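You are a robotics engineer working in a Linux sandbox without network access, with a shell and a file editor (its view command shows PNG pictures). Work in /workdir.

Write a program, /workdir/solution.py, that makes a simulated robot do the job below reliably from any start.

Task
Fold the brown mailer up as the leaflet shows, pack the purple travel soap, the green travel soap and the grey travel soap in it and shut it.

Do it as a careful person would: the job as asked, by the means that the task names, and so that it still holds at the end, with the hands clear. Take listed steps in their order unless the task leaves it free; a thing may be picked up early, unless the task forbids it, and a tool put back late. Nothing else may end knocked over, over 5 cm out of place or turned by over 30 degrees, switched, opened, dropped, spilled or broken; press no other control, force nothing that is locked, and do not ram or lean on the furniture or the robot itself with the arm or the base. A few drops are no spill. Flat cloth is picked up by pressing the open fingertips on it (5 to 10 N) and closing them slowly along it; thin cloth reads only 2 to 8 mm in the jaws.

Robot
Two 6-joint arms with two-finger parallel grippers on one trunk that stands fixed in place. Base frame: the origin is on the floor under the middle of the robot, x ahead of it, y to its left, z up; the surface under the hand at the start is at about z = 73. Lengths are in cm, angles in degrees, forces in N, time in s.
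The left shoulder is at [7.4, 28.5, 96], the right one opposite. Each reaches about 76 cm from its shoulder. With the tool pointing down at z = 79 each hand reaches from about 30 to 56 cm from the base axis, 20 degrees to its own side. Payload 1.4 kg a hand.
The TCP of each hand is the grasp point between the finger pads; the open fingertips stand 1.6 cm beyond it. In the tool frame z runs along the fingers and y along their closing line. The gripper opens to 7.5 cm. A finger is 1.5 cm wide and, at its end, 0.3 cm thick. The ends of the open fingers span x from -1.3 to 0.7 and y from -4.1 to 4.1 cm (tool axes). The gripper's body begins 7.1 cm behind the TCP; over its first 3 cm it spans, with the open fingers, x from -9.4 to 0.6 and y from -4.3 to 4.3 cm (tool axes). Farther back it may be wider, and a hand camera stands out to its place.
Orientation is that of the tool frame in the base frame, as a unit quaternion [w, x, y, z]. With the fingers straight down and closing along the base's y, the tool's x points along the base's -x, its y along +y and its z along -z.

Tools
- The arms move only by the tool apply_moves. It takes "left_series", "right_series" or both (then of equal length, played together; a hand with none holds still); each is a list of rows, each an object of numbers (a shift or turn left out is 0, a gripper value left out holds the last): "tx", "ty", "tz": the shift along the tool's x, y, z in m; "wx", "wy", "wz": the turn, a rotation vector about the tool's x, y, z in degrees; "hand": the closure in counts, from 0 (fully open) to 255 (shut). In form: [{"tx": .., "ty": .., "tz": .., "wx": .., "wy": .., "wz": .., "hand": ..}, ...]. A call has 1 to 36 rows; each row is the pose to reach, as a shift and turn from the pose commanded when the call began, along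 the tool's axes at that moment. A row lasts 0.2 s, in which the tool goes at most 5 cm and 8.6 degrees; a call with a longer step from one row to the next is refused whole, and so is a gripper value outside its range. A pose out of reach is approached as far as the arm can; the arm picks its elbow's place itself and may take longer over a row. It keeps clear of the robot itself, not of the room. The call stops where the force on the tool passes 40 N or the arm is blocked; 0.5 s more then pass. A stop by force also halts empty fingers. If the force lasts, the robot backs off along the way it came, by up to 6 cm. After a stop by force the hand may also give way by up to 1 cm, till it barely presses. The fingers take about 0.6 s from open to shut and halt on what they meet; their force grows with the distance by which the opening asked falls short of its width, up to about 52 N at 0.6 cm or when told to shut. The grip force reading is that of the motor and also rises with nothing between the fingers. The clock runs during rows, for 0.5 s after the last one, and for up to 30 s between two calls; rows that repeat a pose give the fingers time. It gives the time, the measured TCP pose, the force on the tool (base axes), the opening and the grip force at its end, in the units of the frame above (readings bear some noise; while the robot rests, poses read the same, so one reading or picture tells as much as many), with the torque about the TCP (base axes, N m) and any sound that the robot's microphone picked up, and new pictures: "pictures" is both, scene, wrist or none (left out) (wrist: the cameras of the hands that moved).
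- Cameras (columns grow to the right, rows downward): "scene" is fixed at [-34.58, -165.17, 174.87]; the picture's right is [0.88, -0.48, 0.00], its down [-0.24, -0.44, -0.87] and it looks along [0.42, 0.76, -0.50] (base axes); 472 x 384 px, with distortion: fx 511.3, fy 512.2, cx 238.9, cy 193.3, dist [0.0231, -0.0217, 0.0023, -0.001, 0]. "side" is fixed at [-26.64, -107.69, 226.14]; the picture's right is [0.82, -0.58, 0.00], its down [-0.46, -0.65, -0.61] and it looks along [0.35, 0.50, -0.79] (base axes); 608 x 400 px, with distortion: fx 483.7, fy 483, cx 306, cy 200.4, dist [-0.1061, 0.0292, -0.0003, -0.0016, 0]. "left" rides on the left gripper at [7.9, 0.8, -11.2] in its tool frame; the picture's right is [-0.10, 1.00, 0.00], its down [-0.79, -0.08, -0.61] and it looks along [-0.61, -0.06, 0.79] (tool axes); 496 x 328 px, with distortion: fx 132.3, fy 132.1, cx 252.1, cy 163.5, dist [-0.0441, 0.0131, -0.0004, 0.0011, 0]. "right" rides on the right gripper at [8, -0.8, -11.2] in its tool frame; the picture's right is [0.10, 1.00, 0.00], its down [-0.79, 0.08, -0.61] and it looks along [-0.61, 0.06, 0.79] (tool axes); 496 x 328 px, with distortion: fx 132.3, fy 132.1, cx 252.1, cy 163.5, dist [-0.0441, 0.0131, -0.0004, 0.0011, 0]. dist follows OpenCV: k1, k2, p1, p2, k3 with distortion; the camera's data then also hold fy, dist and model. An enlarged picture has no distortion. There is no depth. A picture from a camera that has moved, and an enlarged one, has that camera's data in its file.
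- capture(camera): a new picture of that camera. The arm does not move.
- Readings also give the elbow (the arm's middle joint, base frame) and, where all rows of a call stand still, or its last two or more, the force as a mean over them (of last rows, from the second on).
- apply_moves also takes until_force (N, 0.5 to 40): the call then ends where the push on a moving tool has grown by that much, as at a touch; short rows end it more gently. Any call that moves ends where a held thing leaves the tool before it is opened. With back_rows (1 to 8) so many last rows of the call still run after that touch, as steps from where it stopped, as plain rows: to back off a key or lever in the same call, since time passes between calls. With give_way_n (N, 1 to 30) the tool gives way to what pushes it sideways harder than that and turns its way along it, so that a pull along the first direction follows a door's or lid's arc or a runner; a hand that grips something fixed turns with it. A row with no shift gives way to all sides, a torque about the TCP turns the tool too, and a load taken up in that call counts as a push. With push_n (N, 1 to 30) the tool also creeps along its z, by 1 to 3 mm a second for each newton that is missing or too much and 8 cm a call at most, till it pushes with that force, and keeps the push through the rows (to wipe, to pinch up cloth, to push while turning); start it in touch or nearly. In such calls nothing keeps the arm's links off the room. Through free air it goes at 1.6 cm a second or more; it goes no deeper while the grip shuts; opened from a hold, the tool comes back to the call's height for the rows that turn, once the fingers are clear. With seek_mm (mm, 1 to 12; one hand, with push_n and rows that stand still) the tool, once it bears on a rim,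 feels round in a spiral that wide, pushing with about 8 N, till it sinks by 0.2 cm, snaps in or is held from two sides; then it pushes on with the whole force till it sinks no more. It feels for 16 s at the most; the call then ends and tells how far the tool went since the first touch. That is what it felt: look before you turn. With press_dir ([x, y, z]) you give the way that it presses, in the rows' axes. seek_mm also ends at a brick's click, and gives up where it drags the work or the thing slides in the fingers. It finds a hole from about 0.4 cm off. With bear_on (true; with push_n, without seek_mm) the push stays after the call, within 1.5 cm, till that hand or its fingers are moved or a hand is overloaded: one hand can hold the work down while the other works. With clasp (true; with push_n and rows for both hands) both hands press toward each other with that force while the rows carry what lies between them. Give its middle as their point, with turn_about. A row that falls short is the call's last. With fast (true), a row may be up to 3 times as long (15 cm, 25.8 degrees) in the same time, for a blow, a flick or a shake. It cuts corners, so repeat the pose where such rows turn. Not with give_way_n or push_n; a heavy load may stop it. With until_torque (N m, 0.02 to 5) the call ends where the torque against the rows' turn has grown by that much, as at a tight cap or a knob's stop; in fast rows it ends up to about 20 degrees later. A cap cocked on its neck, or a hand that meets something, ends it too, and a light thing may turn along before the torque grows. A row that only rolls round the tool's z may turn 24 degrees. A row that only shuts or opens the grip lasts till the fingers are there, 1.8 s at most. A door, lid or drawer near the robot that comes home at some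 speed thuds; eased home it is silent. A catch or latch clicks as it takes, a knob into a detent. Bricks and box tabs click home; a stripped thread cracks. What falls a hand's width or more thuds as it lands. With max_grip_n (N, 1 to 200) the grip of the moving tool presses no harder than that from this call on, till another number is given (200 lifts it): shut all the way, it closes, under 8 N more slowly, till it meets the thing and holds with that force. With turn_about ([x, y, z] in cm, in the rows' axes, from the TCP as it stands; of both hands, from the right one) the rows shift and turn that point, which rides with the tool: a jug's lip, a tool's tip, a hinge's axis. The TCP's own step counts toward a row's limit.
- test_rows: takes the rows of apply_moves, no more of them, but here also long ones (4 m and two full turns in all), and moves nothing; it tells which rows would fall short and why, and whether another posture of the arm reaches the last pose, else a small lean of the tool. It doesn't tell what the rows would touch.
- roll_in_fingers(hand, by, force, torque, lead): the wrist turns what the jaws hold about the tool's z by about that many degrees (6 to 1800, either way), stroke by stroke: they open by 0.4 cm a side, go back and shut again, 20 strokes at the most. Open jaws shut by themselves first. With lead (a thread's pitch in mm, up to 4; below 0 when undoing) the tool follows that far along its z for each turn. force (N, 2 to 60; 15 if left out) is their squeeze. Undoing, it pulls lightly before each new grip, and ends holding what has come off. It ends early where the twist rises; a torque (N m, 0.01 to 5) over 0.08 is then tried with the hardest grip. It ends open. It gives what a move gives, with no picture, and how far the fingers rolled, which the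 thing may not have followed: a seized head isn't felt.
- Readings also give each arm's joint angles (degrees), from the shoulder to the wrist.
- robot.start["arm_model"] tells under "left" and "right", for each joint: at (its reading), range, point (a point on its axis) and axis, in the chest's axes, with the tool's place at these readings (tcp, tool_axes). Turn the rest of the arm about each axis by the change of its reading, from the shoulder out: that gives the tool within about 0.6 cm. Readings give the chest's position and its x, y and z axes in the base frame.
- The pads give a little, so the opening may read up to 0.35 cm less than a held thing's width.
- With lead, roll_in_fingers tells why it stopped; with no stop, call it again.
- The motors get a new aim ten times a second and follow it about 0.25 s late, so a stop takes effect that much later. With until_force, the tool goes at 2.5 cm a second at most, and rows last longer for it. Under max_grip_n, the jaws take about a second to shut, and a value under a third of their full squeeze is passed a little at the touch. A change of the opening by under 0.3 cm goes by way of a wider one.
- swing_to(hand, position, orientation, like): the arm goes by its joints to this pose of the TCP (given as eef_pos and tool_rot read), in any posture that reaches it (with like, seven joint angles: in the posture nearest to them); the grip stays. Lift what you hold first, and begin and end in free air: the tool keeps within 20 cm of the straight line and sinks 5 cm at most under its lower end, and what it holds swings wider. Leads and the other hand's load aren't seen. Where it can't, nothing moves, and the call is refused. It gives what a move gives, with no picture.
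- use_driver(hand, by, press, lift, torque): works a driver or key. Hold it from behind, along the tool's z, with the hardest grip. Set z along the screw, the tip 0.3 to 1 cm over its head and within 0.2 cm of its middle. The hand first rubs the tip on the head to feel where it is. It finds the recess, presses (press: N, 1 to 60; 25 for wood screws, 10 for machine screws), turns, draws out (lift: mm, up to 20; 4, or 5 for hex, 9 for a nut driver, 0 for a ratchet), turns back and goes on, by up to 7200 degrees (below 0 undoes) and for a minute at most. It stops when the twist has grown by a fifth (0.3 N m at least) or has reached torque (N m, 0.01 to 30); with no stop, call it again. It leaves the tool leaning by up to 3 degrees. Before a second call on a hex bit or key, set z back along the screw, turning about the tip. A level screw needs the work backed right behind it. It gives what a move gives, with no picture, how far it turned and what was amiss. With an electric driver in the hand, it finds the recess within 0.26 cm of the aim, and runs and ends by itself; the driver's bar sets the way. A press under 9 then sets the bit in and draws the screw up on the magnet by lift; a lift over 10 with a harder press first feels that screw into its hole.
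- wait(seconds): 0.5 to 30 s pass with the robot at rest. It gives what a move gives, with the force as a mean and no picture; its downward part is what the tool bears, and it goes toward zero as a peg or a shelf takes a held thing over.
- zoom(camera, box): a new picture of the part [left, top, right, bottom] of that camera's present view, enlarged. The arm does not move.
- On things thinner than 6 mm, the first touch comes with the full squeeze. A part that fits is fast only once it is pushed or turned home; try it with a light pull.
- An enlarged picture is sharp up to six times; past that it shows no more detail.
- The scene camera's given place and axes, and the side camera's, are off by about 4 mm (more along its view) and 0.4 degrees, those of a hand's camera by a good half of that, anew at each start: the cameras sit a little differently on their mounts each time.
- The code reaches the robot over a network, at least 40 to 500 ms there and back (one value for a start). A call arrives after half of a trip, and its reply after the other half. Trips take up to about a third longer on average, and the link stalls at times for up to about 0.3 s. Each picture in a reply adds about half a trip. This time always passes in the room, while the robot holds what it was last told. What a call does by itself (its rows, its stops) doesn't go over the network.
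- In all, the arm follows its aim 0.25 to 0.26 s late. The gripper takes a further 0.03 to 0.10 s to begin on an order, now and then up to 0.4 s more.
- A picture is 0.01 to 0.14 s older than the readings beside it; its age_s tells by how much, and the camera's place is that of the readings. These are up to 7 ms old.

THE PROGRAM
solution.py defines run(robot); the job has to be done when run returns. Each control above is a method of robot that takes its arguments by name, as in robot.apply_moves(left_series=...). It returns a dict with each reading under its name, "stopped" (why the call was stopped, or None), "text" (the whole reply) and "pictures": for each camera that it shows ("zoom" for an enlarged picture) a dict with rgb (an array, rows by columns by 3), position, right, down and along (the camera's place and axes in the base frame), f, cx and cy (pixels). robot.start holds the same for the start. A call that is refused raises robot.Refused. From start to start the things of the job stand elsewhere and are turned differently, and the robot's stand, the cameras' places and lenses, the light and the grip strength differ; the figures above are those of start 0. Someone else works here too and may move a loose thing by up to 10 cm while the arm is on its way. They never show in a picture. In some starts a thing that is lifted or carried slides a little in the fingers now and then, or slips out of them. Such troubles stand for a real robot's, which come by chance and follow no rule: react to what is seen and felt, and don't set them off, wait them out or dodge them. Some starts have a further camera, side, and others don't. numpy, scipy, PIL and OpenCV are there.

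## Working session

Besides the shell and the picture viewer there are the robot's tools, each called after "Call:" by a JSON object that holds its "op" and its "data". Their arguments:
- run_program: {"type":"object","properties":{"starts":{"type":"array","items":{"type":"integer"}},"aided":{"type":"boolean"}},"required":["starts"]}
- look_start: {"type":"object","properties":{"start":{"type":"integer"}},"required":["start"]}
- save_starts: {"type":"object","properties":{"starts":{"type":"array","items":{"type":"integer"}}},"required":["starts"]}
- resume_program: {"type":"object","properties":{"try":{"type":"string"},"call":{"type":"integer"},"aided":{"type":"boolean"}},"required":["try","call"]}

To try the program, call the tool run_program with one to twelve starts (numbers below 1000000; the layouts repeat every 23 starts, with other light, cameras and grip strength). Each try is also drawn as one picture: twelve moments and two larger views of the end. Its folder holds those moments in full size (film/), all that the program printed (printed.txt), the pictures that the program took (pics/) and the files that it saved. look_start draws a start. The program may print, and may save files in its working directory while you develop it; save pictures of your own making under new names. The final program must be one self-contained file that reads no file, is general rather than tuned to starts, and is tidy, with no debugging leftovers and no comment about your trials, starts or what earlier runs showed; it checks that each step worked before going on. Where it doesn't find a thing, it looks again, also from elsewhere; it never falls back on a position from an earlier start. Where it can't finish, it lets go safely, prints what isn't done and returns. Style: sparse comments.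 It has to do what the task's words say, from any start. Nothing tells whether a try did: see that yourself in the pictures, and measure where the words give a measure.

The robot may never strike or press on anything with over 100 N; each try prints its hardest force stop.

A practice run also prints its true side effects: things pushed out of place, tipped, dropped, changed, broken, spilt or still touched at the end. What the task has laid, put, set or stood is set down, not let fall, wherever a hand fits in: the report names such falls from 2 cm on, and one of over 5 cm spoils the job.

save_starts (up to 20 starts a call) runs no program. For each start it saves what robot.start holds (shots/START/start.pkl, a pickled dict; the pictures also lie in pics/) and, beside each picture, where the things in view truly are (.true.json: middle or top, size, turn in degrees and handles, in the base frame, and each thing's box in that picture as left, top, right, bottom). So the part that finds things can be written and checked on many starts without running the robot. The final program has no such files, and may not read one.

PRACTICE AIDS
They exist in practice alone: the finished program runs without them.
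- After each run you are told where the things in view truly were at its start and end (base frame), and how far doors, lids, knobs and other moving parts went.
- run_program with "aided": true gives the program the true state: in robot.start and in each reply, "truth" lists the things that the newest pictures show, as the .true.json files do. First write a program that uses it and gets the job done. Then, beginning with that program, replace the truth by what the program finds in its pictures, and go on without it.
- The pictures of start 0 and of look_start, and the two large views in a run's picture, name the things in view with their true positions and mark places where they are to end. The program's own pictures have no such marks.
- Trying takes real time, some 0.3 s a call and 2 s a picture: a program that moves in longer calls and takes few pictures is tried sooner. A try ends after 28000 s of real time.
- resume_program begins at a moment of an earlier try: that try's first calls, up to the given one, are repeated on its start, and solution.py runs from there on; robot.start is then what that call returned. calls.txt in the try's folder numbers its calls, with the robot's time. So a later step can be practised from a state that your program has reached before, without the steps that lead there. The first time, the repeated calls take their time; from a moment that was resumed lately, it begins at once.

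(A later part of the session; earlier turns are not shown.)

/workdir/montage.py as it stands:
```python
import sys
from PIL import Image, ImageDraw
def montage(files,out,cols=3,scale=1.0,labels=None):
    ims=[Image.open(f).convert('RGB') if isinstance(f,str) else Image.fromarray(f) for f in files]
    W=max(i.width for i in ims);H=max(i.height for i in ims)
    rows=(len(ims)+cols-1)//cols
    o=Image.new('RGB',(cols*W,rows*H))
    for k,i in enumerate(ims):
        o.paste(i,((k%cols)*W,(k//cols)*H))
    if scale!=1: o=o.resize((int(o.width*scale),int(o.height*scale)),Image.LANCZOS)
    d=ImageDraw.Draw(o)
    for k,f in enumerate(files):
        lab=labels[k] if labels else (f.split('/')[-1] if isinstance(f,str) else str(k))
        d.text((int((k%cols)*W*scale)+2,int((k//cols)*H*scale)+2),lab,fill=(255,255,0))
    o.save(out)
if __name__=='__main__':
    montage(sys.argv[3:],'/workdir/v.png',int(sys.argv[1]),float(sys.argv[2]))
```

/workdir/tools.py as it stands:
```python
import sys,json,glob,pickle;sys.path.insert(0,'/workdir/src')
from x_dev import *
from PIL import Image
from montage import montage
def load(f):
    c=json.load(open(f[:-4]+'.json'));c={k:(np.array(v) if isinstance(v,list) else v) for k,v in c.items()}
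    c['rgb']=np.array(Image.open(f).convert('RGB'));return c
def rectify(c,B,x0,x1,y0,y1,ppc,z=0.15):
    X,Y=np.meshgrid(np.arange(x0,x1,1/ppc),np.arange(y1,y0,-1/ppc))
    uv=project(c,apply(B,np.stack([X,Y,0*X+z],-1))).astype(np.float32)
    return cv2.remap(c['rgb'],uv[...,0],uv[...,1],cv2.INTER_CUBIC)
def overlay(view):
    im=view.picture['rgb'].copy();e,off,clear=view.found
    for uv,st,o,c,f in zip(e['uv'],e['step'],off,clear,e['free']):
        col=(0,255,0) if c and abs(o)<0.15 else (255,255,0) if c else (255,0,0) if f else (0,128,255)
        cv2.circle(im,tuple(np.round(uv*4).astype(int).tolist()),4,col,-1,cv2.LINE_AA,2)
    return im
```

```bash
cd /workdir; cat src/d_sight.py src/e_motion.py
```

```text
from c_shape import *


def build_edges(step=0.6):
    points, outward, owner = [], [], []
    for i, (_, _, _, outline) in enumerate(PANELS.values()):
        for a, b in zip(outline, np.roll(outline, -1, 0)):
            count = max(1, int(np.linalg.norm(b - a) / step))
            for s in (np.arange(count) + 0.5) / count:
                points.append([*(a + s * (b - a)), CARD / 2])
                outward.append(unit([(b - a)[1], (a - b)[0], 0]))
                owner.append(i)
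    return np.array(points), np.array(outward), np.array(owner)


def build_lineage():
    carried = np.zeros((len(PANELS), len(HINGES)))
    for i, name in enumerate(PANELS):
        while name != 'base':
            carried[i, HINGES.index(name)] = 1
            name = PANELS[name][0]
    return carried


EDGE_POINTS, EDGE_OUTWARD, EDGE_OWNER = build_edges()
LINEAGE = build_lineage()


def small_pose(x):
    return pose(x[3:6], cv2.Rodrigues(np.radians(x[:3]))[0])


def twist(point, axis):
    return np.radians(np.r_[axis, cross(point, axis)])


def frame_twists(T):
    """The twists of a degree about, and a centimetre along, each axis of the frame."""
    return np.column_stack([twist(T[:3, 3], a) for a in T[:3, :3].T] + [np.r_[0, 0, 0, a] for a in T[:3, :3].T])


def first_hit(eye, points, frames):
    """For the ray through each point: how far on it meets card (1 = at the point), and on which panel."""
    depth, which = np.full(len(points), np.inf), np.full(len(points), -1)
    for i, (frame, (_, _, _, outline)) in enumerate(zip(frames, PANELS.values())):
        back = inv(frame)
        o = apply(back, eye)
        d = apply(back, points) - o
        t = (CARD / 2 - o[2]) / np.where(abs(d[:, 2]) < 1e-9, 1e-9, d[:, 2])
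        hit = (t > 0) & (t < depth) & inside(outline, o[:2] + t[:, None] * d[:, :2], 0.12)
        depth[hit], which[hit] = t[hit], i
    return depth, which


class View:
    """One picture, with the camera's pose as far as it is known."""

    def __init__(self, name, picture, reading=None):
        self.name, self.picture, self.reading = name, picture, reading
        u, _, v = np.linalg.svd(np.column_stack([picture[k] for k in ('right', 'down', 'along')]))
        self.pose = self.given = pose(picture['position'], u @ v)
        self.rgb = gaussian_filter(picture['rgb'].astype(np.float32), (0.7, 0.7, 0))
        self.light = self.rgb.sum(2) + 15
        self.red = (self.rgb[..., 0] - self.rgb[..., 1]) / self.light
        self.size = np.array(self.light.shape[::-1])

    def project(self, points):
        c = self.picture
        d = apply(inv(self.pose), points)
        z = np.maximum(d[..., 2], 0.3 * np.linalg.norm(d, axis=-1))
        x, y = d[..., 0] / z, d[..., 1] / z
        k1, k2, p1, p2, k3 = c.get('dist', np.zeros(5))
        r = x * x + y * y
        g = 1 + k1 * r + k2 * r * r + k3 * r ** 3
        return np.stack([c['cx'] + c['f'] * (x * g + 2 * p1 * x * y + p2 * (r + 2 * x * x)),
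                         c['cy'] + c.get('fy', c['f']) * (y * g + p1 * (r + 2 * y * y) + 2 * p2 * x * y)], -1)

    def shows(self, points, border=3):
        uv = self.project(points)
        d = apply(inv(self.pose), points)
        return np.all((uv > border) & (uv < self.size - 1 - border), -1) & (d[..., 2] > 0.3 * np.linalg.norm(d, axis=-1))

    def sample(self, image, uv):
        return map_coordinates(image, [uv[..., 1], uv[..., 0]], order=1, mode='nearest')

    def hidden(self, points, spheres):
        eye = self.pose[:3, 3]
        c = spheres[:, :3] - eye
        keep = np.linalg.norm(c, axis=1) > spheres[:, 3] + 3.5
        c, r = c[keep], spheres[keep, 3] + 0.25
        span = np.linalg.norm(points - eye, axis=1)
        along = (points - eye) / span[:, None] @ c.T
        return np.any((np.sum(c * c, 1) - along ** 2 < r * r) & (along > 0) & (along < span[:, None]), 1)

    def edges(self, frames, spheres):
        """The mailer's edges that this view should show."""
        eye = self.pose[:3, 3]
        F = frames[EDGE_OWNER]
        X = np.einsum('nij,nj->ni', F[:, :3, :3], EDGE_POINTS) + F[:, :3, 3]
        out = np.einsum('nij,nj->ni', F[:, :3, :3], EDGE_OUTWARD)
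        face = F[:, :3, 2]
        span = np.linalg.norm(X - eye, axis=1)
        across = np.cross(np.cross(face, out), X - eye)
        across /= np.linalg.norm(across, axis=1)[:, None]
        across *= np.where(np.sum(across * out, 1) < 0, -1, 1)[:, None]
        depth, _ = first_hit(eye, X - 0.05 * out, frames)
        keep = self.shows(X) & ((1 - depth) * span < 0.45)
        keep[keep] = ~self.hidden(X[keep], spheres)
        X, face, across, owner, out = X[keep], face[keep], across[keep], EDGE_OWNER[keep], out[keep]
        X = X + face * (CARD / 2 * np.clip(np.sum(face * across, 1) * 4, -1, 1))[:, None]
        free = np.all([first_hit(eye, X + d * across, frames)[1] < 0 for d in (0.3, 0.7)], 0)
        uv = self.project(X)
        tangent = self.project(X + 0.05 * np.cross(face, out)) - uv
        normal = tangent[:, ::-1] * [1, -1] / np.linalg.norm(tangent, axis=1)[:, None].clip(1e-9)
        scale = np.sum((self.project(X + 0.05 * across) - uv) * normal, 1) / 0.05
        return dict(X=X, across=across, owner=owner, free=free, uv=uv, step=normal * scale[:, None], pixel=1 / abs(scale))

    def match(self, e, reach):
        """How far across each edge the picture shows it (cm), and how clearly."""
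        reach = np.maximum(reach, 2.5 * e['pixel'])
        pitch = np.maximum(reach / 24, 0.6 * e['pixel'])
        s = np.arange(-30, 31) * pitch[:, None]
        red = self.sample(self.red, e['uv'][:, None] + s[..., None] * e['step'][:, None])
        score = (red[:, 4:-8] - red[:, 8:-4]) * (red[:, :-12] > 0.045) * (red[:, 12:] < red[:, :-12] - 0.06)
        score *= e['free'][:, None]
        s = s[:, 6:-6]
        best = np.argmax(np.minimum(score, 0.08) * (1.2 - (s / reach[:, None]) ** 2).clip(0), 1)[:, None]
        near = score * (abs(np.arange(s.shape[1]) - best) <= 4)
        peak = near.max(1)
        weight = (near - 0.5 * peak[:, None]).clip(0) + 1e-12
        return np.sum(weight * s, 1) / weight.sum(1), (peak > 0.02) * 1.0


class Sight:
    """Keeps the mailer's pose, its fold angles and the errors of arms and cameras, and fits them to pictures."""

    def __init__(self, arms):
        self.arms = arms
        arm = [2.5, 2.5, 2, 2.5, 2.5, 3] + [0.6] * 6 + [0.5] * 6 + [0.25] * 6
        self.slots = {'left': slice(0, 24), 'right': slice(24, 48), 'scene': slice(48, 54), 'side': slice(54, 60)}
        self.errors = np.zeros(60)
        self.cover = np.diag(np.square(arm * 2 + [0.4, 0.4, 0.4, 0.4, 0.4, 0.8] * 2))
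        self.local = {side: np.zeros(6) for side in SIDES}
        self.box = np.eye(4)
        self.angles = dict(FLAT)

    def true(self, side, reading):
        arm = self.arms[side]
        return arm.bent(reading, arm.error_terms(reading) @ self.errors[self.slots[side]][:18] + self.local[side])

    def aim(self, side, T):
        reading = T
        for _ in range(3):
            reading = reading @ inv(self.true(side, reading)) @ T
        return reading

    def frames(self, box=None, angles=None):
        return (self.box if box is None else box) @ np.array(list(panel_frames(angles or self.angles).values()))

    def place(self, view, errors=None, jitter=np.zeros(6)):
        """Sets the view's pose; gives its twists for the lasting errors and for the passing ones."""
        x = (self.errors if errors is None else errors)[self.slots[view.name]]
        if view.reading is None:
            view.pose = view.given @ small_pose(x + 0.1 * jitter)
            return frame_twists(view.pose), 0.1 * frame_twists(view.pose)
        arm = self.arms[view.name]
        terms = arm.error_terms(view.reading)
        view.pose = arm.bent(view.reading, terms @ x[:18] + jitter) @ inv(view.reading) @ view.given @ small_pose(x[18:])
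        joints = np.column_stack([twist(*s) for s in arm.screws(view.reading)])
        return np.hstack([joints @ terms, frame_twists(view.pose)]), joints

    def fit(self, views, spheres, slide, doubts, box=None, angles=None):
        """Fits the edges in the views. slide: doubt of the box's place (cm); doubts: of the folds (degrees)."""
        box0, angles0 = (self.box if box is None else box), (angles or self.angles)
        size = 79 + 6 * len(views)
        prior = np.diag(1 / np.r_[np.ones(60), slide * 4, slide, slide, [doubts.get(h, 1.0) for h in HINGES],
                                  [0.3] * 6 * len(views)] ** 2)
        prior[:60, :60] = np.linalg.inv(self.cover)
        u, cover, spread = np.zeros(size), np.linalg.inv(prior), np.linalg.inv(prior)
        for shrink in (1, 0.7, 0.5, 0.3, 0.2, 0.1, 0.05, 0, 0):
            box = box0 @ small_pose(np.r_[0, 0, u[60:63], 0])
            angles = {h: angles0[h] + d for h, d in zip(HINGES, u[63:79])}
            frames = self.frames(box, angles)
            hinges = np.column_stack([twist(apply(F, p), F[:3, :3] @ cross(o, UP))
                                      for F, (_, p, o, _) in zip(frames[1:], list(PANELS.values())[1:])])
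            parts = []
            for i, view in enumerate(views):
                lasting, passing = self.place(view, self.errors + u[:60], u[79 + 6 * i:85 + 6 * i])
                e = view.edges(frames, spheres)
                w = np.hstack([np.cross(e['X'], e['across']), e['across']])
                J = np.zeros((len(w), size))
                J[:, self.slots[view.name]] = -w @ lasting
                J[:, 79 + 6 * i:85 + 6 * i] = -w @ passing
                J[:, 60:63] = w @ frame_twists(box)[:, 2:5]
                J[:, 63:79] = w @ hinges * LINEAGE[e['owner']]
                reach = 0.3 + 2.2 * np.sqrt(np.sum(J @ (shrink ** 2 * spread + cover * (shrink < 1)) * J, 1)).clip(0, 2)
                offset, clear = view.match(e, reach)
                parts.append((J, offset, clear, reach, 0.1 + e['pixel'], e['owner'], e['free']))
                view.found = e, offset, clear
            J, offset, clear, reach, noise, owner, free = map(np.concatenate, zip(*parts))
            step = np.zeros(size)
            for soft in (0.6, 0.35, 0.25):
                weight = clear / noise ** 2 / (1 + ((offset - J @ step) / (soft * reach)) ** 2) ** 2
                cover = np.linalg.inv(prior + J.T * weight @ J)
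                step = cover @ (J.T @ (weight * offset) - prior @ u)
            u += step
        good = (clear > 0) & (abs(offset - J @ step) < 0.06 + noise * 0.6)
        return SimpleNamespace(
            box=box0 @ small_pose(np.r_[0, 0, u[60:63], 0]), angles={h: angles0[h] + d for h, d in zip(HINGES, u[63:79])},
            doubts=dict(zip(HINGES, np.sqrt(np.diag(cover))[63:79])), errors=self.errors + u[:60], cover=cover[:60, :60],
            local={v.name: u[79 + 6 * i:85 + 6 * i] for i, v in enumerate(views) if v.name in SIDES},
            good=int(good.sum()), share=good[free].mean() if free.any() else 0.0, strain=float(u @ prior @ u),
            support={n: (int(good[owner == i].sum()), int(np.sum(free & (owner == i)))) for i, n in enumerate(PANELS)})

    def accept(self, fit):
        self.box, self.angles, self.errors = fit.box, fit.angles, fit.errors
        self.cover = fit.cover + 1e-4 * np.eye(60)
        self.local.update(fit.local)
from d_sight import *

SHELF = np.array([-10, -40, 80.5]), np.array([15.5, 40, 86.5])
TIP = np.array([0.15, 0.0, 1.5])
OPEN = 7.5


class Trouble(Exception):
    pass


def other(side):
    return SIDES[side == 'left']


def tip_at(point, R, tip=TIP):
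    return pose(np.asarray(point, float) - R @ tip, R)


class Rig:
    """Moves the arms, in true coordinates, and looks."""

    def __init__(self, robot):
        self.robot = robot
        self.arms = {s: Arm(robot.start, s) for s in SIDES}
        self.sight = Sight(self.arms)
        self.fixed = {n: View(n, p) for n, p in robot.start['pictures'].items() if n not in SIDES}
        self.lenses = {s: View(s, robot.start['pictures'][s], read_pose(robot.start, s)) for s in SIDES}
        self.command = {s: read_pose(robot.start, s) for s in SIDES}
        self.opening = {s: OPEN for s in SIDES}
        self.grip_limit = {s: 200 for s in SIDES}
        self.reply = robot.start
        self.blocks = {}
        self.adrift = set()
        self.random = np.random.default_rng(0)

    def reading(self, side):
        return read_pose(self.reply, side)

    def width(self, side):
        return self.reply[side + '_gripper_width']

    def where(self, side):
        return self.sight.true(side, self.reading(side))

    def spheres(self, side):
        return arm_spheres(self.arms[side], self.where(side), self.width(side))[0]

    def aim(self, side, T, force=None, tip=TIP):
        T = self.sight.aim(side, T)
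        return self.arms[side].within(T if force is None else self.arms[side].pressing(T, tip, force))

    def play(self, plans, **options):
        """plans: for each hand, rows of (command, opening). Tells whether all of them ran as asked."""
        for first in range(0, max(map(len, plans.values())), 36):
            series = {}
            for side, rows in plans.items():
                series[side + '_series'] = []
                for T, opening in rows[first:first + 36]:
                    D = inv(self.command[side]) @ T
                    values = np.r_[D[:3, 3] / 100, rotvec(D[:3, :3]), np.clip(255 * (1 - opening / OPEN), 0, 255)]
                    series[side + '_series'].append(dict(zip(('tx', 'ty', 'tz', 'wx', 'wy', 'wz', 'hand'), values.tolist())))
                self.command[side], self.opening[side] = T, opening
            self.reply = self.robot.apply_moves(**series, **options)
            if 'now the measured' in self.reply['text']:
                self.command.update({side: self.reading(side) for side in plans})
            if self.reply['stopped'] or 'out of reach' in self.reply['text']:
                self.adrift.update(SIDES)
                return False
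        return True

    def anchor(self, side):
        """In free air, after a call that ended early: makes sure of the pose that the robot holds as commanded."""
        T = self.reading(side)
        try:
            self.reply = self.robot.swing_to(hand=side, position=T[:3, 3].tolist(), orientation=list(self.reply[side + '_tool_rot']),
                                             like=list(self.reply[side + '_joint angles']))
        except self.robot.Refused:
            pass
        self.command[side] = T
        self.adrift.discard(side)

    def together(self, commands, openings=None, speed=1.5, **options):
        """Leads each hand through its commands, all in step; speed: cm in a row."""
        plans = {side: [(self.command[side], self.opening[side])] for side in commands}
        for i in range(len(next(iter(commands.values())))):
            gaps = [gap(plans[side][-1][0], commands[side][i]) for side in plans]
            count = 1 + int(max(max(far / speed, angle / min(8, 5 * speed)) for far, angle in gaps))
            for side, rows in plans.items():
                last, was = rows[-1]
                opening = openings[i] if openings is not None else was
                rows += [(blend(last, commands[side][i], s), was + s * (opening - was)) for s in np.arange(1, count + 1) / count]
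        return self.play({side: rows[1:] for side, rows in plans.items()}, **options)

    def move(self, side, commands, opening=None, speed=1.5, grip=None, **options):
        if grip is not None and grip != self.grip_limit[side]:
            options['max_grip_n'] = self.grip_limit[side] = grip
        return self.together({side: commands}, None if opening is None else np.broadcast_to(opening, len(commands)), speed, **options)

    def jaws(self, side, opening, grip=200):
        return self.move(side, [self.command[side]], opening, grip=grip)

    def settle(self, side, T, within=0.12):
        """Goes straight to T and takes out what friction leaves."""
        goal = self.aim(side, T)
        self.move(side, [goal])
        for _ in range(3):
            miss = goal[:3, 3] - self.reading(side)[:3, 3]
            if np.linalg.norm(miss) < within or np.linalg.norm(miss) > 1.0:
                break
            self.move(side, [pose(miss) @ self.command[side]])

    def wait(self, seconds):
        self.reply = self.robot.wait(seconds=seconds)

    def room_check(self, side, width):
        """A function that gives the clearances (cm) of this arm, at a pose, to everything known."""
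        panels = [(F, p[3], apply(F, [*p[3].mean(0), 0])) for F, p in zip(self.sight.frames(), PANELS.values())
                  if apply(F, np.pad(p[3], ((0, 0), (0, 1))))[:, 2].max() > TABLE + 0.4]
        neighbour = self.spheres(other(side))

        def clearances(T):
            S, margin = arm_spheres(self.arms[side], T, width)
            card = 9.0
            for F, outline, middle in panels:
                close = S[np.linalg.norm(S[:, :3] - middle, axis=1) - S[:, 3] < 14]
                card = min(card, panel_distance(close, F, outline).min(initial=9))
            things = [block_distance(np.column_stack([apply(inv(F), S[:, :3]), S[:, 3]]), -half, half).min()
                      for F, half in self.blocks.values()]
            return np.array([margin / 2, np.min(S[:, 2] - S[:, 3]) - TABLE - CARD, block_distance(S[:-3], *SHELF).min(),
                             mutual_distance(S, neighbour), card, min(things, default=9)])
        return clearances

    def route(self, side, goal, width):
        """A clear way by the joints from where the hand is to the goal, as poses."""
        arm, start = self.arms[side], self.where(side)
        clearances = self.room_check(side, width)
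        ends = [(T, clearances(T)) for T in (start, goal)]
        q0, q1 = arm.solve(start)[0], arm.solve(goal)[0]
        if ends[1][1][0] < 0:
            raise Trouble('the %s hand cannot reach its place' % side)

        def at(q):
            return arm.bent(start, q - q0)

        def free(T):
            need = np.min([c - 0.25 + 0.2 * max(0, np.dot(gap(T, E), [1, 0.2]) - 1) for E, c in ends] + [np.full(6, 1.8)], 0)
            return np.all(clearances(T) > need)

        def steps(a, b):
            count = 1 + int(np.max(abs(b - a) * [1.0, 0.9, 0.7, 0.45, 0.35, 0.25]) / 1.6)
            return [a + s * (b - a) for s in np.arange(1, count + 1) / count]

        def joined(a, b):
            qs = steps(a, b)
            return all(free(at(q)) for q in qs[2::4] + qs[0::4] + qs[1::2])

        def exits(T, q):
            found = [q]
            for shift in (6 * UP, -6 * T[:3, 2], 12 * UP, 10 * UP - 6 * T[:3, 2], 20 * UP):
                r, margin, _ = arm.solve(pose(shift) @ T)
                if margin > 2 and joined(q, r):
                    found.append(r)
            return found

        def ways():
            yield [q0, q1]
            outs, ins = exits(start, q0), exits(goal, q1)
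            for a, b in sorted(((a, b) for a in outs for b in ins), key=lambda p: np.abs(np.r_[p[0] - q0, p[1] - q1]).sum()):
                yield [q0, a, b, q1]
            for i in range(150):
                a, b = outs[self.random.integers(len(outs))], ins[self.random.integers(len(ins))]
                via = np.clip((a + b) / 2 + self.random.normal(0, 10 + i / 5, 6), arm.range[:, 0] + 5, arm.range[:, 1] - 5)
                if np.allclose(arm.solve(at(via))[0], via, atol=0.5) and free(at(via)):
                    yield [q0, a, via, b, q1]

        for way in ways():
            legs = list(zip(way, way[1:]))
            if all(joined(a, b) for a, b in (legs[1:-1] or legs)):
                return [at(q) for a, b in legs if np.any(a != b) for q in steps(a, b)[::-2][::-1]] or [goal]
        raise Trouble('no clear way for the %s hand' % side)

    def travel(self, side, goal, opening=None):
        opening = self.opening[side] if opening is None else opening
        if side in self.adrift:
            self.anchor(side)
        if opening < self.opening[side]:
            self.jaws(side, opening)
        way = self.route(side, goal, self.width(side))
        if not self.move(side, [self.aim(side, T) for T in way], speed=4.5):
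            raise Trouble('the %s arm was stopped on its way' % side)
        if opening > self.opening[side]:
            self.jaws(side, opening)

    def picture(self, name, points):
        """An enlarged picture of the part of that camera's view that holds the points."""
        if name in SIDES:
            lens = self.lenses[name]
            lens.pose = self.where(name) @ inv(lens.reading) @ lens.given
            low, high = np.array([70, 0]), np.array([lens.size[0] - 70, 0.68 * lens.size[1]])
        else:
            lens = self.fixed[name]
            low, high = np.zeros(2), lens.size
        uv = lens.project(points[lens.shows(points)])
        if len(uv) < 3:
            return None
        a, b = np.clip(uv.min(0) - 8, low, high), np.clip(uv.max(0) + 8, low, high)
        half = np.max(np.maximum((b - a) / lens.size, 1 / 6)) * lens.size / 2
        middle = np.clip((a + b) / 2, half, lens.size - half)
        reply = self.robot.zoom(camera=name, box=np.r_[middle - half, middle + half].round().astype(int).tolist())
        return View(name, reply['pictures']['zoom'], self.reading(name) if name in SIDES else None)

    def views(self, names):
        F = self.sight.frames()[EDGE_OWNER[::4]]
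        points = np.einsum('nij,nj->ni', F[:, :3, :3], EDGE_POINTS[::4]) + F[:, :3, 3]
        return [v for v in (self.picture(n, points) for n in names) if v]

    def look(self, names, slide=0.5, doubts={}):
        fit = self.sight.fit(self.views(names), np.vstack([self.spheres(s) for s in SIDES]), slide, doubts)
        self.sight.accept(fit)
        return fit
```

```bash
cd /workdir; cat src/f_fold.py src/x_lab.py src/x_dev.py solution.py; cat dry.py show.sh
```

```text
from e_motion import *

SIDE_OF = {1: 'right', -1: 'left'}
LETTER = {1: 'R', -1: 'L'}


def heading(T):
    return np.degrees(np.arctan2(T[1, 0], T[0, 0]))


def wrap(degrees):
    return (degrees + 180) % 360 - 180


def on_table(x, y, yaw):
    return pose([x, y, TABLE], rot(UP, yaw))


def on_wall(k, angle, x, r, off):
    """A point of the front (k = -1) or back wall: r from its crease, off outside its middle plane."""
    c, s = np.cos(np.radians(angle)), np.sin(np.radians(angle))
    return np.array([x, k * (5.4 + r * c + off * s), CARD / 2 + r * s - off * c])


def slant(azimuth, dip):
    a, d = np.radians([azimuth, dip])
    return np.array([np.cos(a) * np.cos(d), np.sin(a) * np.cos(d), -np.sin(d)])


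class Folder(Rig):
    """The single folds. Poses are written for the box's right side; k = -1 mirrors them."""

    def tool(self, k, point, z, x, tip=TIP):
        m = np.array([k, 1, 1])
        return self.sight.box @ tip_at(m * point, axes(m * z, m * x), tip)

    def push(self, k, force):
        return self.sight.box[:3, :3] @ (np.array([k, 1, 1]) * force)

    def park(self, side):
        k = 1 if side == 'left' else -1
        self.travel(side, pose([33, 31 * k, 93], axes([0.35, -0.35 * k, -1], [-1, 0.5 * k, 0])))

    def drag(self, goal, force=6.0):
        """One stroke with a fingertip of each hand on the card."""
        box = self.sight.box
        angle = wrap(heading(goal) - heading(box))
        spots, R = {}, {}
        for side, k in zip(SIDES, (1, -1)):
            spots[side] = apply(inv(box), box[:3, 3] + rot(UP, -angle / 2) @ [0, 11.5 * k, 0.25])
            R[side] = axes([0.45, -0.6 * k, -1], [-1, 0, 0])
            self.travel(side, tip_at(apply(box, spots[side]) + 2.5 * UP, R[side]), 0)

        def play(stages, speed=1.2):
            return self.together({s: [self.aim(s, tip_at(p, R[s]), f) for p, f in stages(s)] for s in SIDES}, speed=speed)

        def tips():
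            return {s: apply(self.where(s), TIP) * [1, 1, 0] + (TABLE + 0.25) * UP for s in SIDES}

        play(lambda s: [(apply(box, spots[s]) + h * UP, -f * force * UP) for h, f in ((0, 0), (0, 1))], 0.4)
        spots = {s: apply(inv(box), p) for s, p in tips().items()}
        count = 2 + int(max(gap(box, goal)[0], abs(angle) / 5) / 1.0)
        play(lambda s: [(apply(blend(box, goal, u), spots[s]), -force * UP) for u in np.linspace(0, 1, count)])
        lead = {s: np.zeros(3) for s in SIDES}
        for _ in range(4):
            miss = {s: apply(goal, spots[s]) - p for s, p in tips().items()}
            self.note('miss', [m.round(2) for m in miss.values()])
            if max(map(np.linalg.norm, miss.values())) < 0.4:
                break
            play(lambda s: [(apply(goal, spots[s]) + lead[s] + u * miss[s], -force * UP) for u in (0.33, 0.67, 1)])
            lead = {s: lead[s] + miss[s] for s in SIDES}
        now = tips()
        play(lambda s: [(apply(goal, spots[s]) + lead[s] + u * (now[s] - apply(goal, spots[s]) - lead[s]), -force * UP)
                        for u in (0.3, 0.6, 1)] + [(now[s] + h * UP, -f * force * UP) for h, f in ((0, 0.5), (0, 0), (1.5, 0), (4, 0))])
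        self.sight.box = goal

    def carry(self, side, grasp, goal):
        self.travel(side, pose(6 * UP) @ grasp, OPEN)
        self.move(side, [self.aim(side, grasp)])
        self.jaws(side, 0, grip=15)
        self.move(side, [self.aim(side, pose(5 * UP) @ T) for T in (grasp, goal)] + [self.aim(side, goal)], speed=3)
        self.jaws(side, OPEN)
        self.move(side, [self.aim(side, pose(6 * UP) @ goal)])

    def pry(self, k, inner, out, camera, lean, rolls, squeeze, bias=0.5, force=20):
        """One fingertip pins the card at inner; the other grips the edge beyond it and lifts it by friction.
        rolls: how far the hand rolls in each new grip."""
        side = SIDE_OF[k]
        hand = k * np.sign(cross(UP, camera) @ out)

        def tip(width, which=1.0):
            return np.array([0.55 if lean else 0.15, which * hand * (width / 2 + 0.1), 1.5])

        def jaws_at(height, angle, width=OPEN):
            R = rot(cross(out, UP), angle)
            return self.tool(k, [*inner, height], R @ (-UP - lean * np.array(camera)), R @ camera, tip(width))

        def pressed(height, angle, force, width=OPEN, which=1.0):
            return self.aim(side, jaws_at(height, angle, width), -force * UP, tip(width, which))

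        def land():
            shift = np.zeros(3)
            for _ in range(3):
                self.settle(side, pose(shift) @ jaws_at(card + 1.2, level))
                hover = self.command[side]
                self.move(side, [pose(-0.9 * UP) @ hover, pose(shift) @ pressed(card, level, force, which=0.4)], speed=0.45)
                miss = (np.array([*inner, 0]) - self.tip_in_box(side, tip(OPEN)) * [k, 1, 0]) @ out
                self.note('landed', self.tip_in_box(side, tip(OPEN)).round(2))
                if abs(miss) < 0.15:
                    break
                self.move(side, [hover], speed=1)
                shift += self.push(k, miss * np.array(out))

        self.travel(side, jaws_at(4, -6.5), OPEN)
        self.look([side], 0.7)
        self.settle(side, pose(self.push(k, 0.4 * np.array(out))) @ jaws_at(1.8, -6.5))
        self.move(side, [pose(-1.1 * UP) @ self.command[side], pressed(0.6, -6.5, 12, which=-1)], speed=0.45)
        table = self.tip_in_box(side, tip(OPEN, -1))[2]
        self.move(side, [pressed(0.05, 0.5, 12)], speed=0.6)
        card = self.tip_in_box(side, tip(OPEN))[2]
        level = np.clip(np.degrees((table - card) / 7.7), -4.5, -1) + bias
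        self.move(side, [self.aim(side, jaws_at(h, level)) for h in (card + 0.3, 2.5)])
        self.look([side], 0.3)
        land()
        for last in rolls:
            self.move(side, [pressed(card, level, force, which=0.4)] * (last != rolls[0]) + [self.command[side]] * (last == rolls[0]), speed=0.8)
            self.jaws(side, 5.4, grip=squeeze)
            width = self.width(side)
            self.move(side, [pressed(card, a, force, width) for a in np.r_[0:6:2, np.linspace(10, last, 7)]], speed=1.3)
            held = self.width(side) > 5.7 and not self.reply['stopped']
            self.note('pry', level, width, self.width(side), self.tip_in_box(side, tip(self.width(side))).round(2), self.reply[side + '_ft_force'])
            self.mark('rolled')
            if held and last > 55:
                self.wait(10)
            self.move(side, [pressed(card, last, 12, self.width(side))], speed=0.8)
            self.jaws(side, OPEN)
            if not held:
                break
        self.move(side, [self.aim(side, jaws_at(h, a)) for h, a in ((CARD, last), (2.5, last - 5))])
        self.move(side, [pose(5 * UP - 3 * self.command[side][:3, 2]) @ self.command[side]])
        self.mark('up')
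        return held

    def hold(self, k, spot, z, x, force):
        side = SIDE_OF[k]
        T = self.tool(k, [*spot, CARD], z, x)
        self.travel(side, pose(-4 * T[:3, 2]) @ T, 0)
        self.move(side, [self.aim(side, pose(UP) @ T), self.aim(side, pose(-0.2 * UP) @ T), self.aim(side, T, -force * UP)], speed=0.5)
        self.held = side, T

    def unhold(self):
        side, T = self.held
        self.move(side, [self.aim(side, T), self.aim(side, pose(UP - 5 * T[:3, 2]) @ T)], speed=1.2)

    def tip_in_box(self, side, tip=TIP):
        return apply(inv(self.sight.box) @ self.where(side), tip)

    def raise_wall(self, k, peak):
        """Slides the right fingertips under the bent ear and the wall, and presses the wall over to the peak angle."""
        stops = [0, 50, 90, 120, 150]
        azimuths = [168, 168, 185, 195, 200] if k > 0 else [175, 165, 145, 135, 135]

        def rod(angle, point, force=0.0):
            z = slant(np.interp(angle, stops, azimuths), np.interp(angle, stops, [25, 25, 36, 46, 52]))
            normal = on_wall(k, angle, 0, 0, 0) - on_wall(k, angle, 0, 0, 1)
            return self.aim('right', self.tool(1, point, z, [0, -1, 0]), self.push(1, force * normal))

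        def arc(angle):
            x, off = np.interp(angle, [40, 70], [7.5, 6.5]), np.interp(angle, [15, 50], [0.9, 0.6])
            return rod(angle, on_wall(k, angle, x, 5.3, off), np.interp(angle, [50, 80, 150], [0, 2, 4]))

        def reached():
            _, y, z = self.tip_in_box('right') * [1, k, 1] - [0, 5.4, CARD / 2]
            return np.degrees(np.arctan2(z, y) + np.arcsin(0.6 / np.hypot(y, z)))

        z = slant(168, 25)
        self.travel('right', self.tool(1, np.array([7.5, k * 12.2, 0.8]) - 9 * z, z, [0, -1, 0]), 0)
        self.mark('touch', 'right')
        self.move('right', [rod(0, [7.5, k * 12.2, 0.8])], speed=1)
        self.mark('under', 'right')
        self.move('right', [arc(a) for a in range(30, 61, 10)], speed=1)
        self.mark('60', 'right')
        self.move('right', [arc(a) for a in range(70, 91, 10)], speed=1)
        self.mark('90', 'right')
        self.move('right', [arc(a) for a in range(100, 121, 10)], speed=1)
        self.mark('120', 'right')
        asked = peak - 10
        self.move('right', [arc(a) for a in np.linspace(125, asked, 4)], speed=1)
        for _ in range(5):
            self.note('reached', reached())
            if reached() > peak - 1.5:
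                break
            asked += 0.9 * (peak - reached())
            self.move('right', [arc(asked)], speed=0.7)
        self.mark('peak', 'right')
        self.wait(12)
        self.mark('held', 'right')
        self.move('right', [arc(a) for a in np.linspace(asked, 100, 7)] + [rod(a, on_wall(k, a, 8, 5.3, 0.8)) for a in (85, 72)], speed=1.2)
        self.move('right', [rod(72, on_wall(k, 72, 17, 8, 0.8))])
        self.mark('free')

    def mark(self, *a):
        pass

    def note(self, *a):
        pass
import pickle,json,os
from e_motion import *
from x_dev import say,true_angles,true_base,SHORT
from c_vis0 import true_box
class Counted:
    def __init__(s,robot,n=0): s.r=robot;s.n=n;s.start=robot.start;s.Refused=robot.Refused;s.truth={};s.loud=True
    def __getattr__(s,k):
        f=getattr(s.r,k)
        def g(**kw):
            s.n+=1;r=f(**kw)
            extra=[l for l in r['text'].split('\n') if l and not l.startswith(('t:','stops so far','left_','right_','chest','left joints allow','right joints allow'))]
            if k!='zoom' and k!='capture' and (extra or r['stopped']): say('   !',s.n,k,r['stopped'],extra)
            s.last=r
            if r.get('truth'): s.truth.update(true_angles(r));s.things=r['truth']
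            return r
        return g
def save(job,name):
    r=job.robot;job.robot=None
    pickle.dump((r.n,job),open(name+'.pkl','wb'));job.robot=r
    say('== checkpoint',name,r.n,'t',job.reply['t'])
def restore(robot,path):
    n,job=pickle.load(open('/workdir/runs/'+path+'.pkl','rb'));job.robot=Counted(robot,n)
    if os.environ.get('DRY'): robot.T=dict(job.command);robot.w=dict(job.opening);job.reply=robot.reply()
    if not hasattr(job,'adrift'): job.adrift=set(SIDES)
    return job
def yaw_of(B): return np.degrees(np.arctan2(B[1,0],B[0,0]))
def snap(job,tag,cam='scene',at=(0,3,4),size=50,keys=None):
    r=job.robot;r.truth={}
    P=apply(job.sight.box,np.array(at)+np.array([[1,0,0],[-1,0,0],[0,1,0],[0,-1,0],[0,0,.6],[0,0,-.3]])*size*0.4)
    v=job.picture(cam,P)
    if v is not None:
        os.makedirs('snaps',exist_ok=True)
        im=v.picture['rgb'].copy();cv2.putText(im,'%d %s'%(r.n,tag),(4,16),0,0.55,(255,255,0),1,cv2.LINE_AA)
        cv2.imwrite('snaps/%04d.png'%r.n,im[...,::-1])
    b=true_base(r.last)
    say('#',r.n,tag,b and (b[0][:2],b[0][2],b[1],b[2]),{k:round(v) for k,v in r.truth.items() if abs(v)>0.6 and (not keys or k in keys)})
def tipinfo(job,side,tip=TIP):
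    B=job.sight.box
    return 'tip',apply(inv(B)@job.where(side),tip).round(2),'F',(B[:3,:3].T@job.arms[side].exerted(job.command[side],job.reading(side),tip)).round(1),'w',job.width(side)
def sync(job,cams=('scene','side')):
    """Takes box pose and fold angles from the truth."""
    for c in cams:
        if c in job.fixed:
            r=job.robot.capture(camera=c)
            if true_base(r): job.sight.box=true_box(r['truth'])
            job.sight.angles.update(true_angles(r))
from f_fold import *
CAM=dict(cam='scene',at=(0,3,4),size=50)
def _mark(job,tag,side=None,tip=TIP):
    snap(job,tag,**CAM)
    if side: say('     ',*tipinfo(job,side,tip))
Folder.mark=_mark
Folder.note=lambda j,*a: say('     ',*a)

def closeup(job,side,tag,tip,size=9,keys=None):
    r=job.robot;r.truth={}
    P=apply(job.where(side),np.array(tip)+np.array([[1,0,0],[-1,0,0],[0,1,0],[0,-1,0]])*size*0.2)
    v=job.picture(side,P);os.makedirs('snaps',exist_ok=True)
    im=v.picture['rgb'].copy();im=(255*(im/255.)**.7).astype(np.uint8);cv2.putText(im,'%s'%(tag),(4,36),0,0.7,(255,255,0),2,cv2.LINE_AA)
    cv2.imwrite('snaps/%04d.png'%r.n,im[...,::-1])
    say('#',r.n,tag,{k:round(v) for k,v in r.truth.items() if abs(v)>0.6 and (not keys or k in keys)},*tipinfo(job,side,tip),job.reply[side+'_grip_force'])
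from a_core import *
def rows(C,Ts,hand=None):
    out=[]
    for T in Ts:
        D=inv(C)@T; w=rotvec(D[:3,:3]); t=D[:3,3]/100
        r=dict(tx=t[0],ty=t[1],tz=t[2],wx=w[0],wy=w[1],wz=w[2])
        if hand is not None: r['hand']=hand
        out.append({k:float(v) for k,v in r.items()})
    return out
def project(cam,P):
    d=np.asarray(P,float)-cam['position']
    x=d@cam['right']/(d@cam['along']);y=d@cam['down']/(d@cam['along'])
    k1,k2,p1,p2,k3=cam.get('dist',np.zeros(5));r2=x*x+y*y;g=1+k1*r2+k2*r2*r2+k3*r2**3
    return np.stack([cam['cx']+cam['f']*(x*g+2*p1*x*y+p2*(r2+2*x*x)),cam['cy']+cam.get('fy',cam['f'])*(y*g+p1*(r2+2*y*y)+2*p2*x*y)],-1)
class Dev:
    def __init__(s,robot,cams=None):
        s.robot=robot; s.C={k:read_pose(robot.start,k) for k in SIDES}; s.last=robot.start
        s.cams=cams or robot.start['pictures']
    def go(self,s,T,hand=None,v=3,w=7,**k):
        C=self.C
        d,a=gap(C[s],T); n=int(max(d/v,a/w))+1
        return self.path(s,[blend(C[s],T,(i+1)/n) for i in range(n)],hand,**k)
    def path(self,s,Ts,hand=None,**k):
        C=self.C;T=Ts[-1]
        r=self.robot.apply_moves(**{s+'_series':rows(C[s],Ts,hand)},**k)
        C[s]=T;self.last=r
        import pickle
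        with open('moves.pkl','ab') as f: pickle.dump((s,T,{k:v for k,v in r.items() if k!='pictures'}),f)
        M=read_pose(r,s)
        if 'now the measured' in r['text'] or 'out of reach' in r['text']: C[s]=M
        extra=[l for l in r['text'].split('\n') if not l.startswith(('t:','left_','right_','chest','left joints allow','right joints allow'))]
        say(s,T[:3,3].round(2),'err',(M[:3,3]-T[:3,3]).round(2),rotvec(M[:3,:3]@T[:3,:3].T).round(1),r[s+'_ft_force'],r[s+'_gripper_width'],r['stopped'],r['t'],extra)
        return r
    def look(s,cam,P,size):
        c=s.cams[cam];uv=project(c,P);h,w=c['rgb'].shape[:2] if 'rgb' in c else c['shape']
        a=size*c['f']/np.linalg.norm(P-c['position'])/2;b=a*h/w
        u=np.clip(uv[0],a,w-a);v=np.clip(uv[1],b,h-b)
        return s.robot.zoom(camera=cam,box=[int(round(x)) for x in (u-a,v-b,u+a,v+b)])
np.set_printoptions(suppress=True,linewidth=200)
def say(*a):
    with open('log.txt','a') as f: print(*a,file=f)
SHORT={'front wall':'front','back wall':'back','lid':'lid','tuck flap':'tuck'}
for _s,_k in (('left','L'),('right','R')):
    SHORT.update({_s+' outer wall':'outer'+_k,_s+' wall top':'top'+_k,_s+' inner wall':'inner'+_k,_s+' front ear':'ear_f'+_k,_s+' back ear':'ear_b'+_k,_s+' lid wing':'wing'+_k})
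def true_angles(r):
    return {SHORT[t['name'][13:]]:t['now'] for t in r.get('truth',[]) if 'now' in t}
def true_base(r):
    m=[t for t in r.get('truth',[]) if t['name']=='brown mailer']
    return m and (m[0]['centre'],m[0]['yaw'],m[0]['tilt'])
import sys
sys.path.insert(0,'/workdir/src')
from x_lab import *
def run(robot):
    j=restore(robot,'044_start14/pried3');S=j.sight
    for i in range(3):
        if j.pry(1,(11.5,5.33),[0,1,0],[1,0,0],0.0,(45,60),12,force=18): break
        if j.robot.truth.get('back',0)>3: break
    j.park('right');sync(j);say({k:round(v) for k,v in S.angles.items()})
    save(j,'pried4')
    if j.robot.truth.get('back',0)<35 and not os.environ.get('DRY'): return
    j.hold(-1,(2,-3),[-0.6,0.7,-1],[1,-0.3,0],12)
    j.raise_wall(1,148)
    j.unhold();j.mark('done')
    save(j,'back_up')
"""Dry run of solution.py on an ideal kinematic robot without pictures."""
import sys,os,pickle,json,runpy,time
sys.path.insert(0,'/workdir/src')
from a_core import *
class Mock:
    class Refused(Exception): pass
    def __init__(s,n):
        s.start=pickle.load(open(f'/workdir/shots/{n}/start.pkl','rb'))
        s.start['truth']=json.load(open(f'/workdir/shots/{n}/pics/000_scene.true.json'))['things']
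        s.T={k:read_pose(s.start,k) for k in SIDES};s.w={k:7.5 for k in SIDES};s.t=0;s.A={k:Arm(s.start,k) for k in SIDES}
    def reply(s):
        r=dict(stopped=None,text='',t=round(s.t,1),pictures={})
        for k in SIDES:
            x,y,z,w=Rot.from_matrix(s.T[k][:3,:3]).as_quat()
            r.update({k+'_eef_pos':s.T[k][:3,3].copy(),k+'_tool_rot':[w,x,y,z],k+'_gripper_width':s.w[k],k+'_ft_force':[0,0,0],k+'_grip_force':0,k+'_joint angles':[0]*7})
        return r
    def apply_moves(s,**kw):
        txt=''
        for k in SIDES:
            rows=kw.get(k+'_series')
            if not rows: continue
            assert len(rows)<=36;T0=last=s.T[k];low=99
            for r in rows:
                T=T0@pose(100*np.array([r['tx'],r['ty'],r['tz']]),Rot.from_rotvec([r['wx'],r['wy'],r['wz']],degrees=True).as_matrix())
                d,a=gap(last,T);assert d<=5 and a<=8.6,(d,a);last=T
                q,m,_=s.A[k].solve(T)
                if m<low: low,ql=m,q
            if low<3: txt+='MARGIN %s %.1f %s'%(k,low,ql.round())
            s.T[k]=T;s.w[k]=round(7.5*(1-r['hand']/255),2);n=len(rows)
        s.t+=.5+.2*n;r=s.reply();r['text']=txt;return r
    def swing_to(s,**k): return s.reply()
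    def wait(s,seconds): s.t+=seconds;return s.reply()
    def capture(s,camera): return dict(stopped=None,text='',pictures={camera:s.start['pictures'][camera]})
    def zoom(s,camera,box):
        p=dict(s.start['pictures'][camera]);p['rgb']=p['rgb']*0
        if camera in SIDES:
            D=s.T[camera]@inv(read_pose(s.start,camera));p['position']=apply(D,p['position'])
            for k in ('right','down','along'): p[k]=D[:3,:3]@p[k]
        return dict(stopped=None,text='',pictures={'zoom':p})
if __name__=='__main__':
    os.system('rm -rf /tmp/dry;mkdir -p /tmp/dry');os.chdir('/tmp/dry');os.environ['DRY']='1'
    m=Mock(int(sys.argv[1]));import x_lab;x_lab.MOCK=m;t=time.time()
    try: runpy.run_path('/workdir/solution.py')['run'](m)
    finally: os.system("grep -v '^#' log.txt | grep -E '!|==' | cut -c1-200 | tail -30");print('robot time',round(m.t),'cpu',round(time.time()-t))
#!/bin/bash
d=$(ls -d /workdir/runs/*/ | sort | tail -1); echo $d; cat $d/log.txt | cut -c1-${C:-240} | tail -${N:-40}; tail -${P:-12} $d/printed.txt
rm -f /workdir/v.png; python3 /workdir/montage.py ${1:-4} ${2:-0.8} $(ls $d/snaps/*.png | tail -${M:-12} | head -${H:-99})
```

View /workdir/start0/pics/000_scene.png

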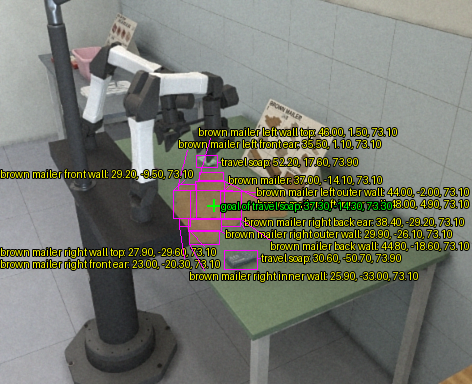

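```bash
cd /workdir; cat design.py; ./show.sh 4 0.8; ls runs | tail -8; ls runs/046_start14 runs/046_start14/film
```

```text
from tools import *
from c_shape import *
import itertools
st=pickle.load(open('/workdir/shots/14/start.pkl','rb'));A={s:Arm(st,s) for s in SIDES}
SHELF=(np.array([-10,-40,80.5]),np.array([15.5,40,86.5]))
def BOX(x0,y0=0,yaw=0): return pose([x0,y0,73],rot(UP,yaw-90))
def at(p,R,tp=(0.15,0,1.5)): return pose(p,R)@pose(-np.array(tp))
def ev(side,B,T,w,ang={},skip=(),other=None,tipz=-0.5):
    S,m=arm_spheres(A[side],B@T,w);n=len(hand_spheres(round(float(w),1)))
    far=np.r_[hand_spheres(round(float(w),1))[:,2]<tipz,np.ones(len(S)-n,bool)]
    o=dict(joint=m/5,table=(S[far,2]-S[far,3]).min()-73,shelf=block_distance(S[:-3],*SHELF).min())
    F=panel_frames({**FLAT,**ang})
    for k in PANELS:
        if F[k][2,2]>0.99 and abs(F[k][2,3])<0.5: continue
        if k+'!' in skip: continue
        d=panel_distance(S,B@F[k],PANELS[k][3]);o[k]=d[far].min() if k in skip else d.min()
    if other is not None: o['other']=mutual_distance(S,other)+1
    return o
def worst(os_):
    o={}
    for x in os_:
        for k,v in x.items(): o[k]=min(o.get(k,99),v)
    return o
def fmt(o,lim=2.5): return ' '.join('%s %.1f'%(k,v) for k,v in sorted(o.items(),key=lambda t:t[1]) if v<lim or k=='joint')
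def zdir(az,inc): return np.array([np.cos(np.radians(az))*np.cos(np.radians(inc)),np.sin(np.radians(az))*np.cos(np.radians(inc)),-np.sin(np.radians(inc))])
/workdir/runs/046_start14/
      landed [11.39  5.38 -0.17]
      pry -2.41985953906821 6.89 6.6 [11.47  5.18  0.01] [0.1, 0.5, 20.3]
# 182 rolled ([40.1, -5.5], 73.3, -90.0, 1) {'ear_bR': 7, 'back': 45, 'innerR': 18, 'front': 23}
      pry -2.41985953906821 6.02 5.33 [11.35  5.7   0.05] [4.1, 1.1, 15.7]
# 188 rolled ([40.3, -5.4], 74.3, -91.0, 12) {'outerR': 2, 'innerR': 18, 'back': 12, 'front': 23, 'innerL': 20}
# 193 up ([40.0, -5.5], 74.4, -91.0, 13) {'outerR': 1, 'innerR': 18, 'back': 13, 'front': 23, 'innerL': 20}
{'front': 23, 'back': -1, 'lid': 1, 'tuck': -1, 'outerR': 1, 'topR': 0, 'innerR': 18, 'ear_fR': 0, 'ear_bR': 0, 'wingR': 0, 'outerL': 0, 'topL': 0, 'innerL': 20, 'ear_fL': 0, 'ear_bL': 0, 'wingL': 0}
== checkpoint pried4 196 t 294.2
039_start14
040_start14
041_start14
042_start14
043_start14
044_start14
045_start14
046_start14
runs/046_start14:
calls.txt
film
film.png
log.txt
pics
pried4.pkl
printed.txt
snaps
solution.py

runs/046_start14/film:
00_236s.png
01_236s.png
02_250s.png
03_250s.png
04_265s.png
05_265s.png
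06_280s.png
07_280s.png
08_294s.png
09_294s.png
10_295s.png
11_295s.png
```

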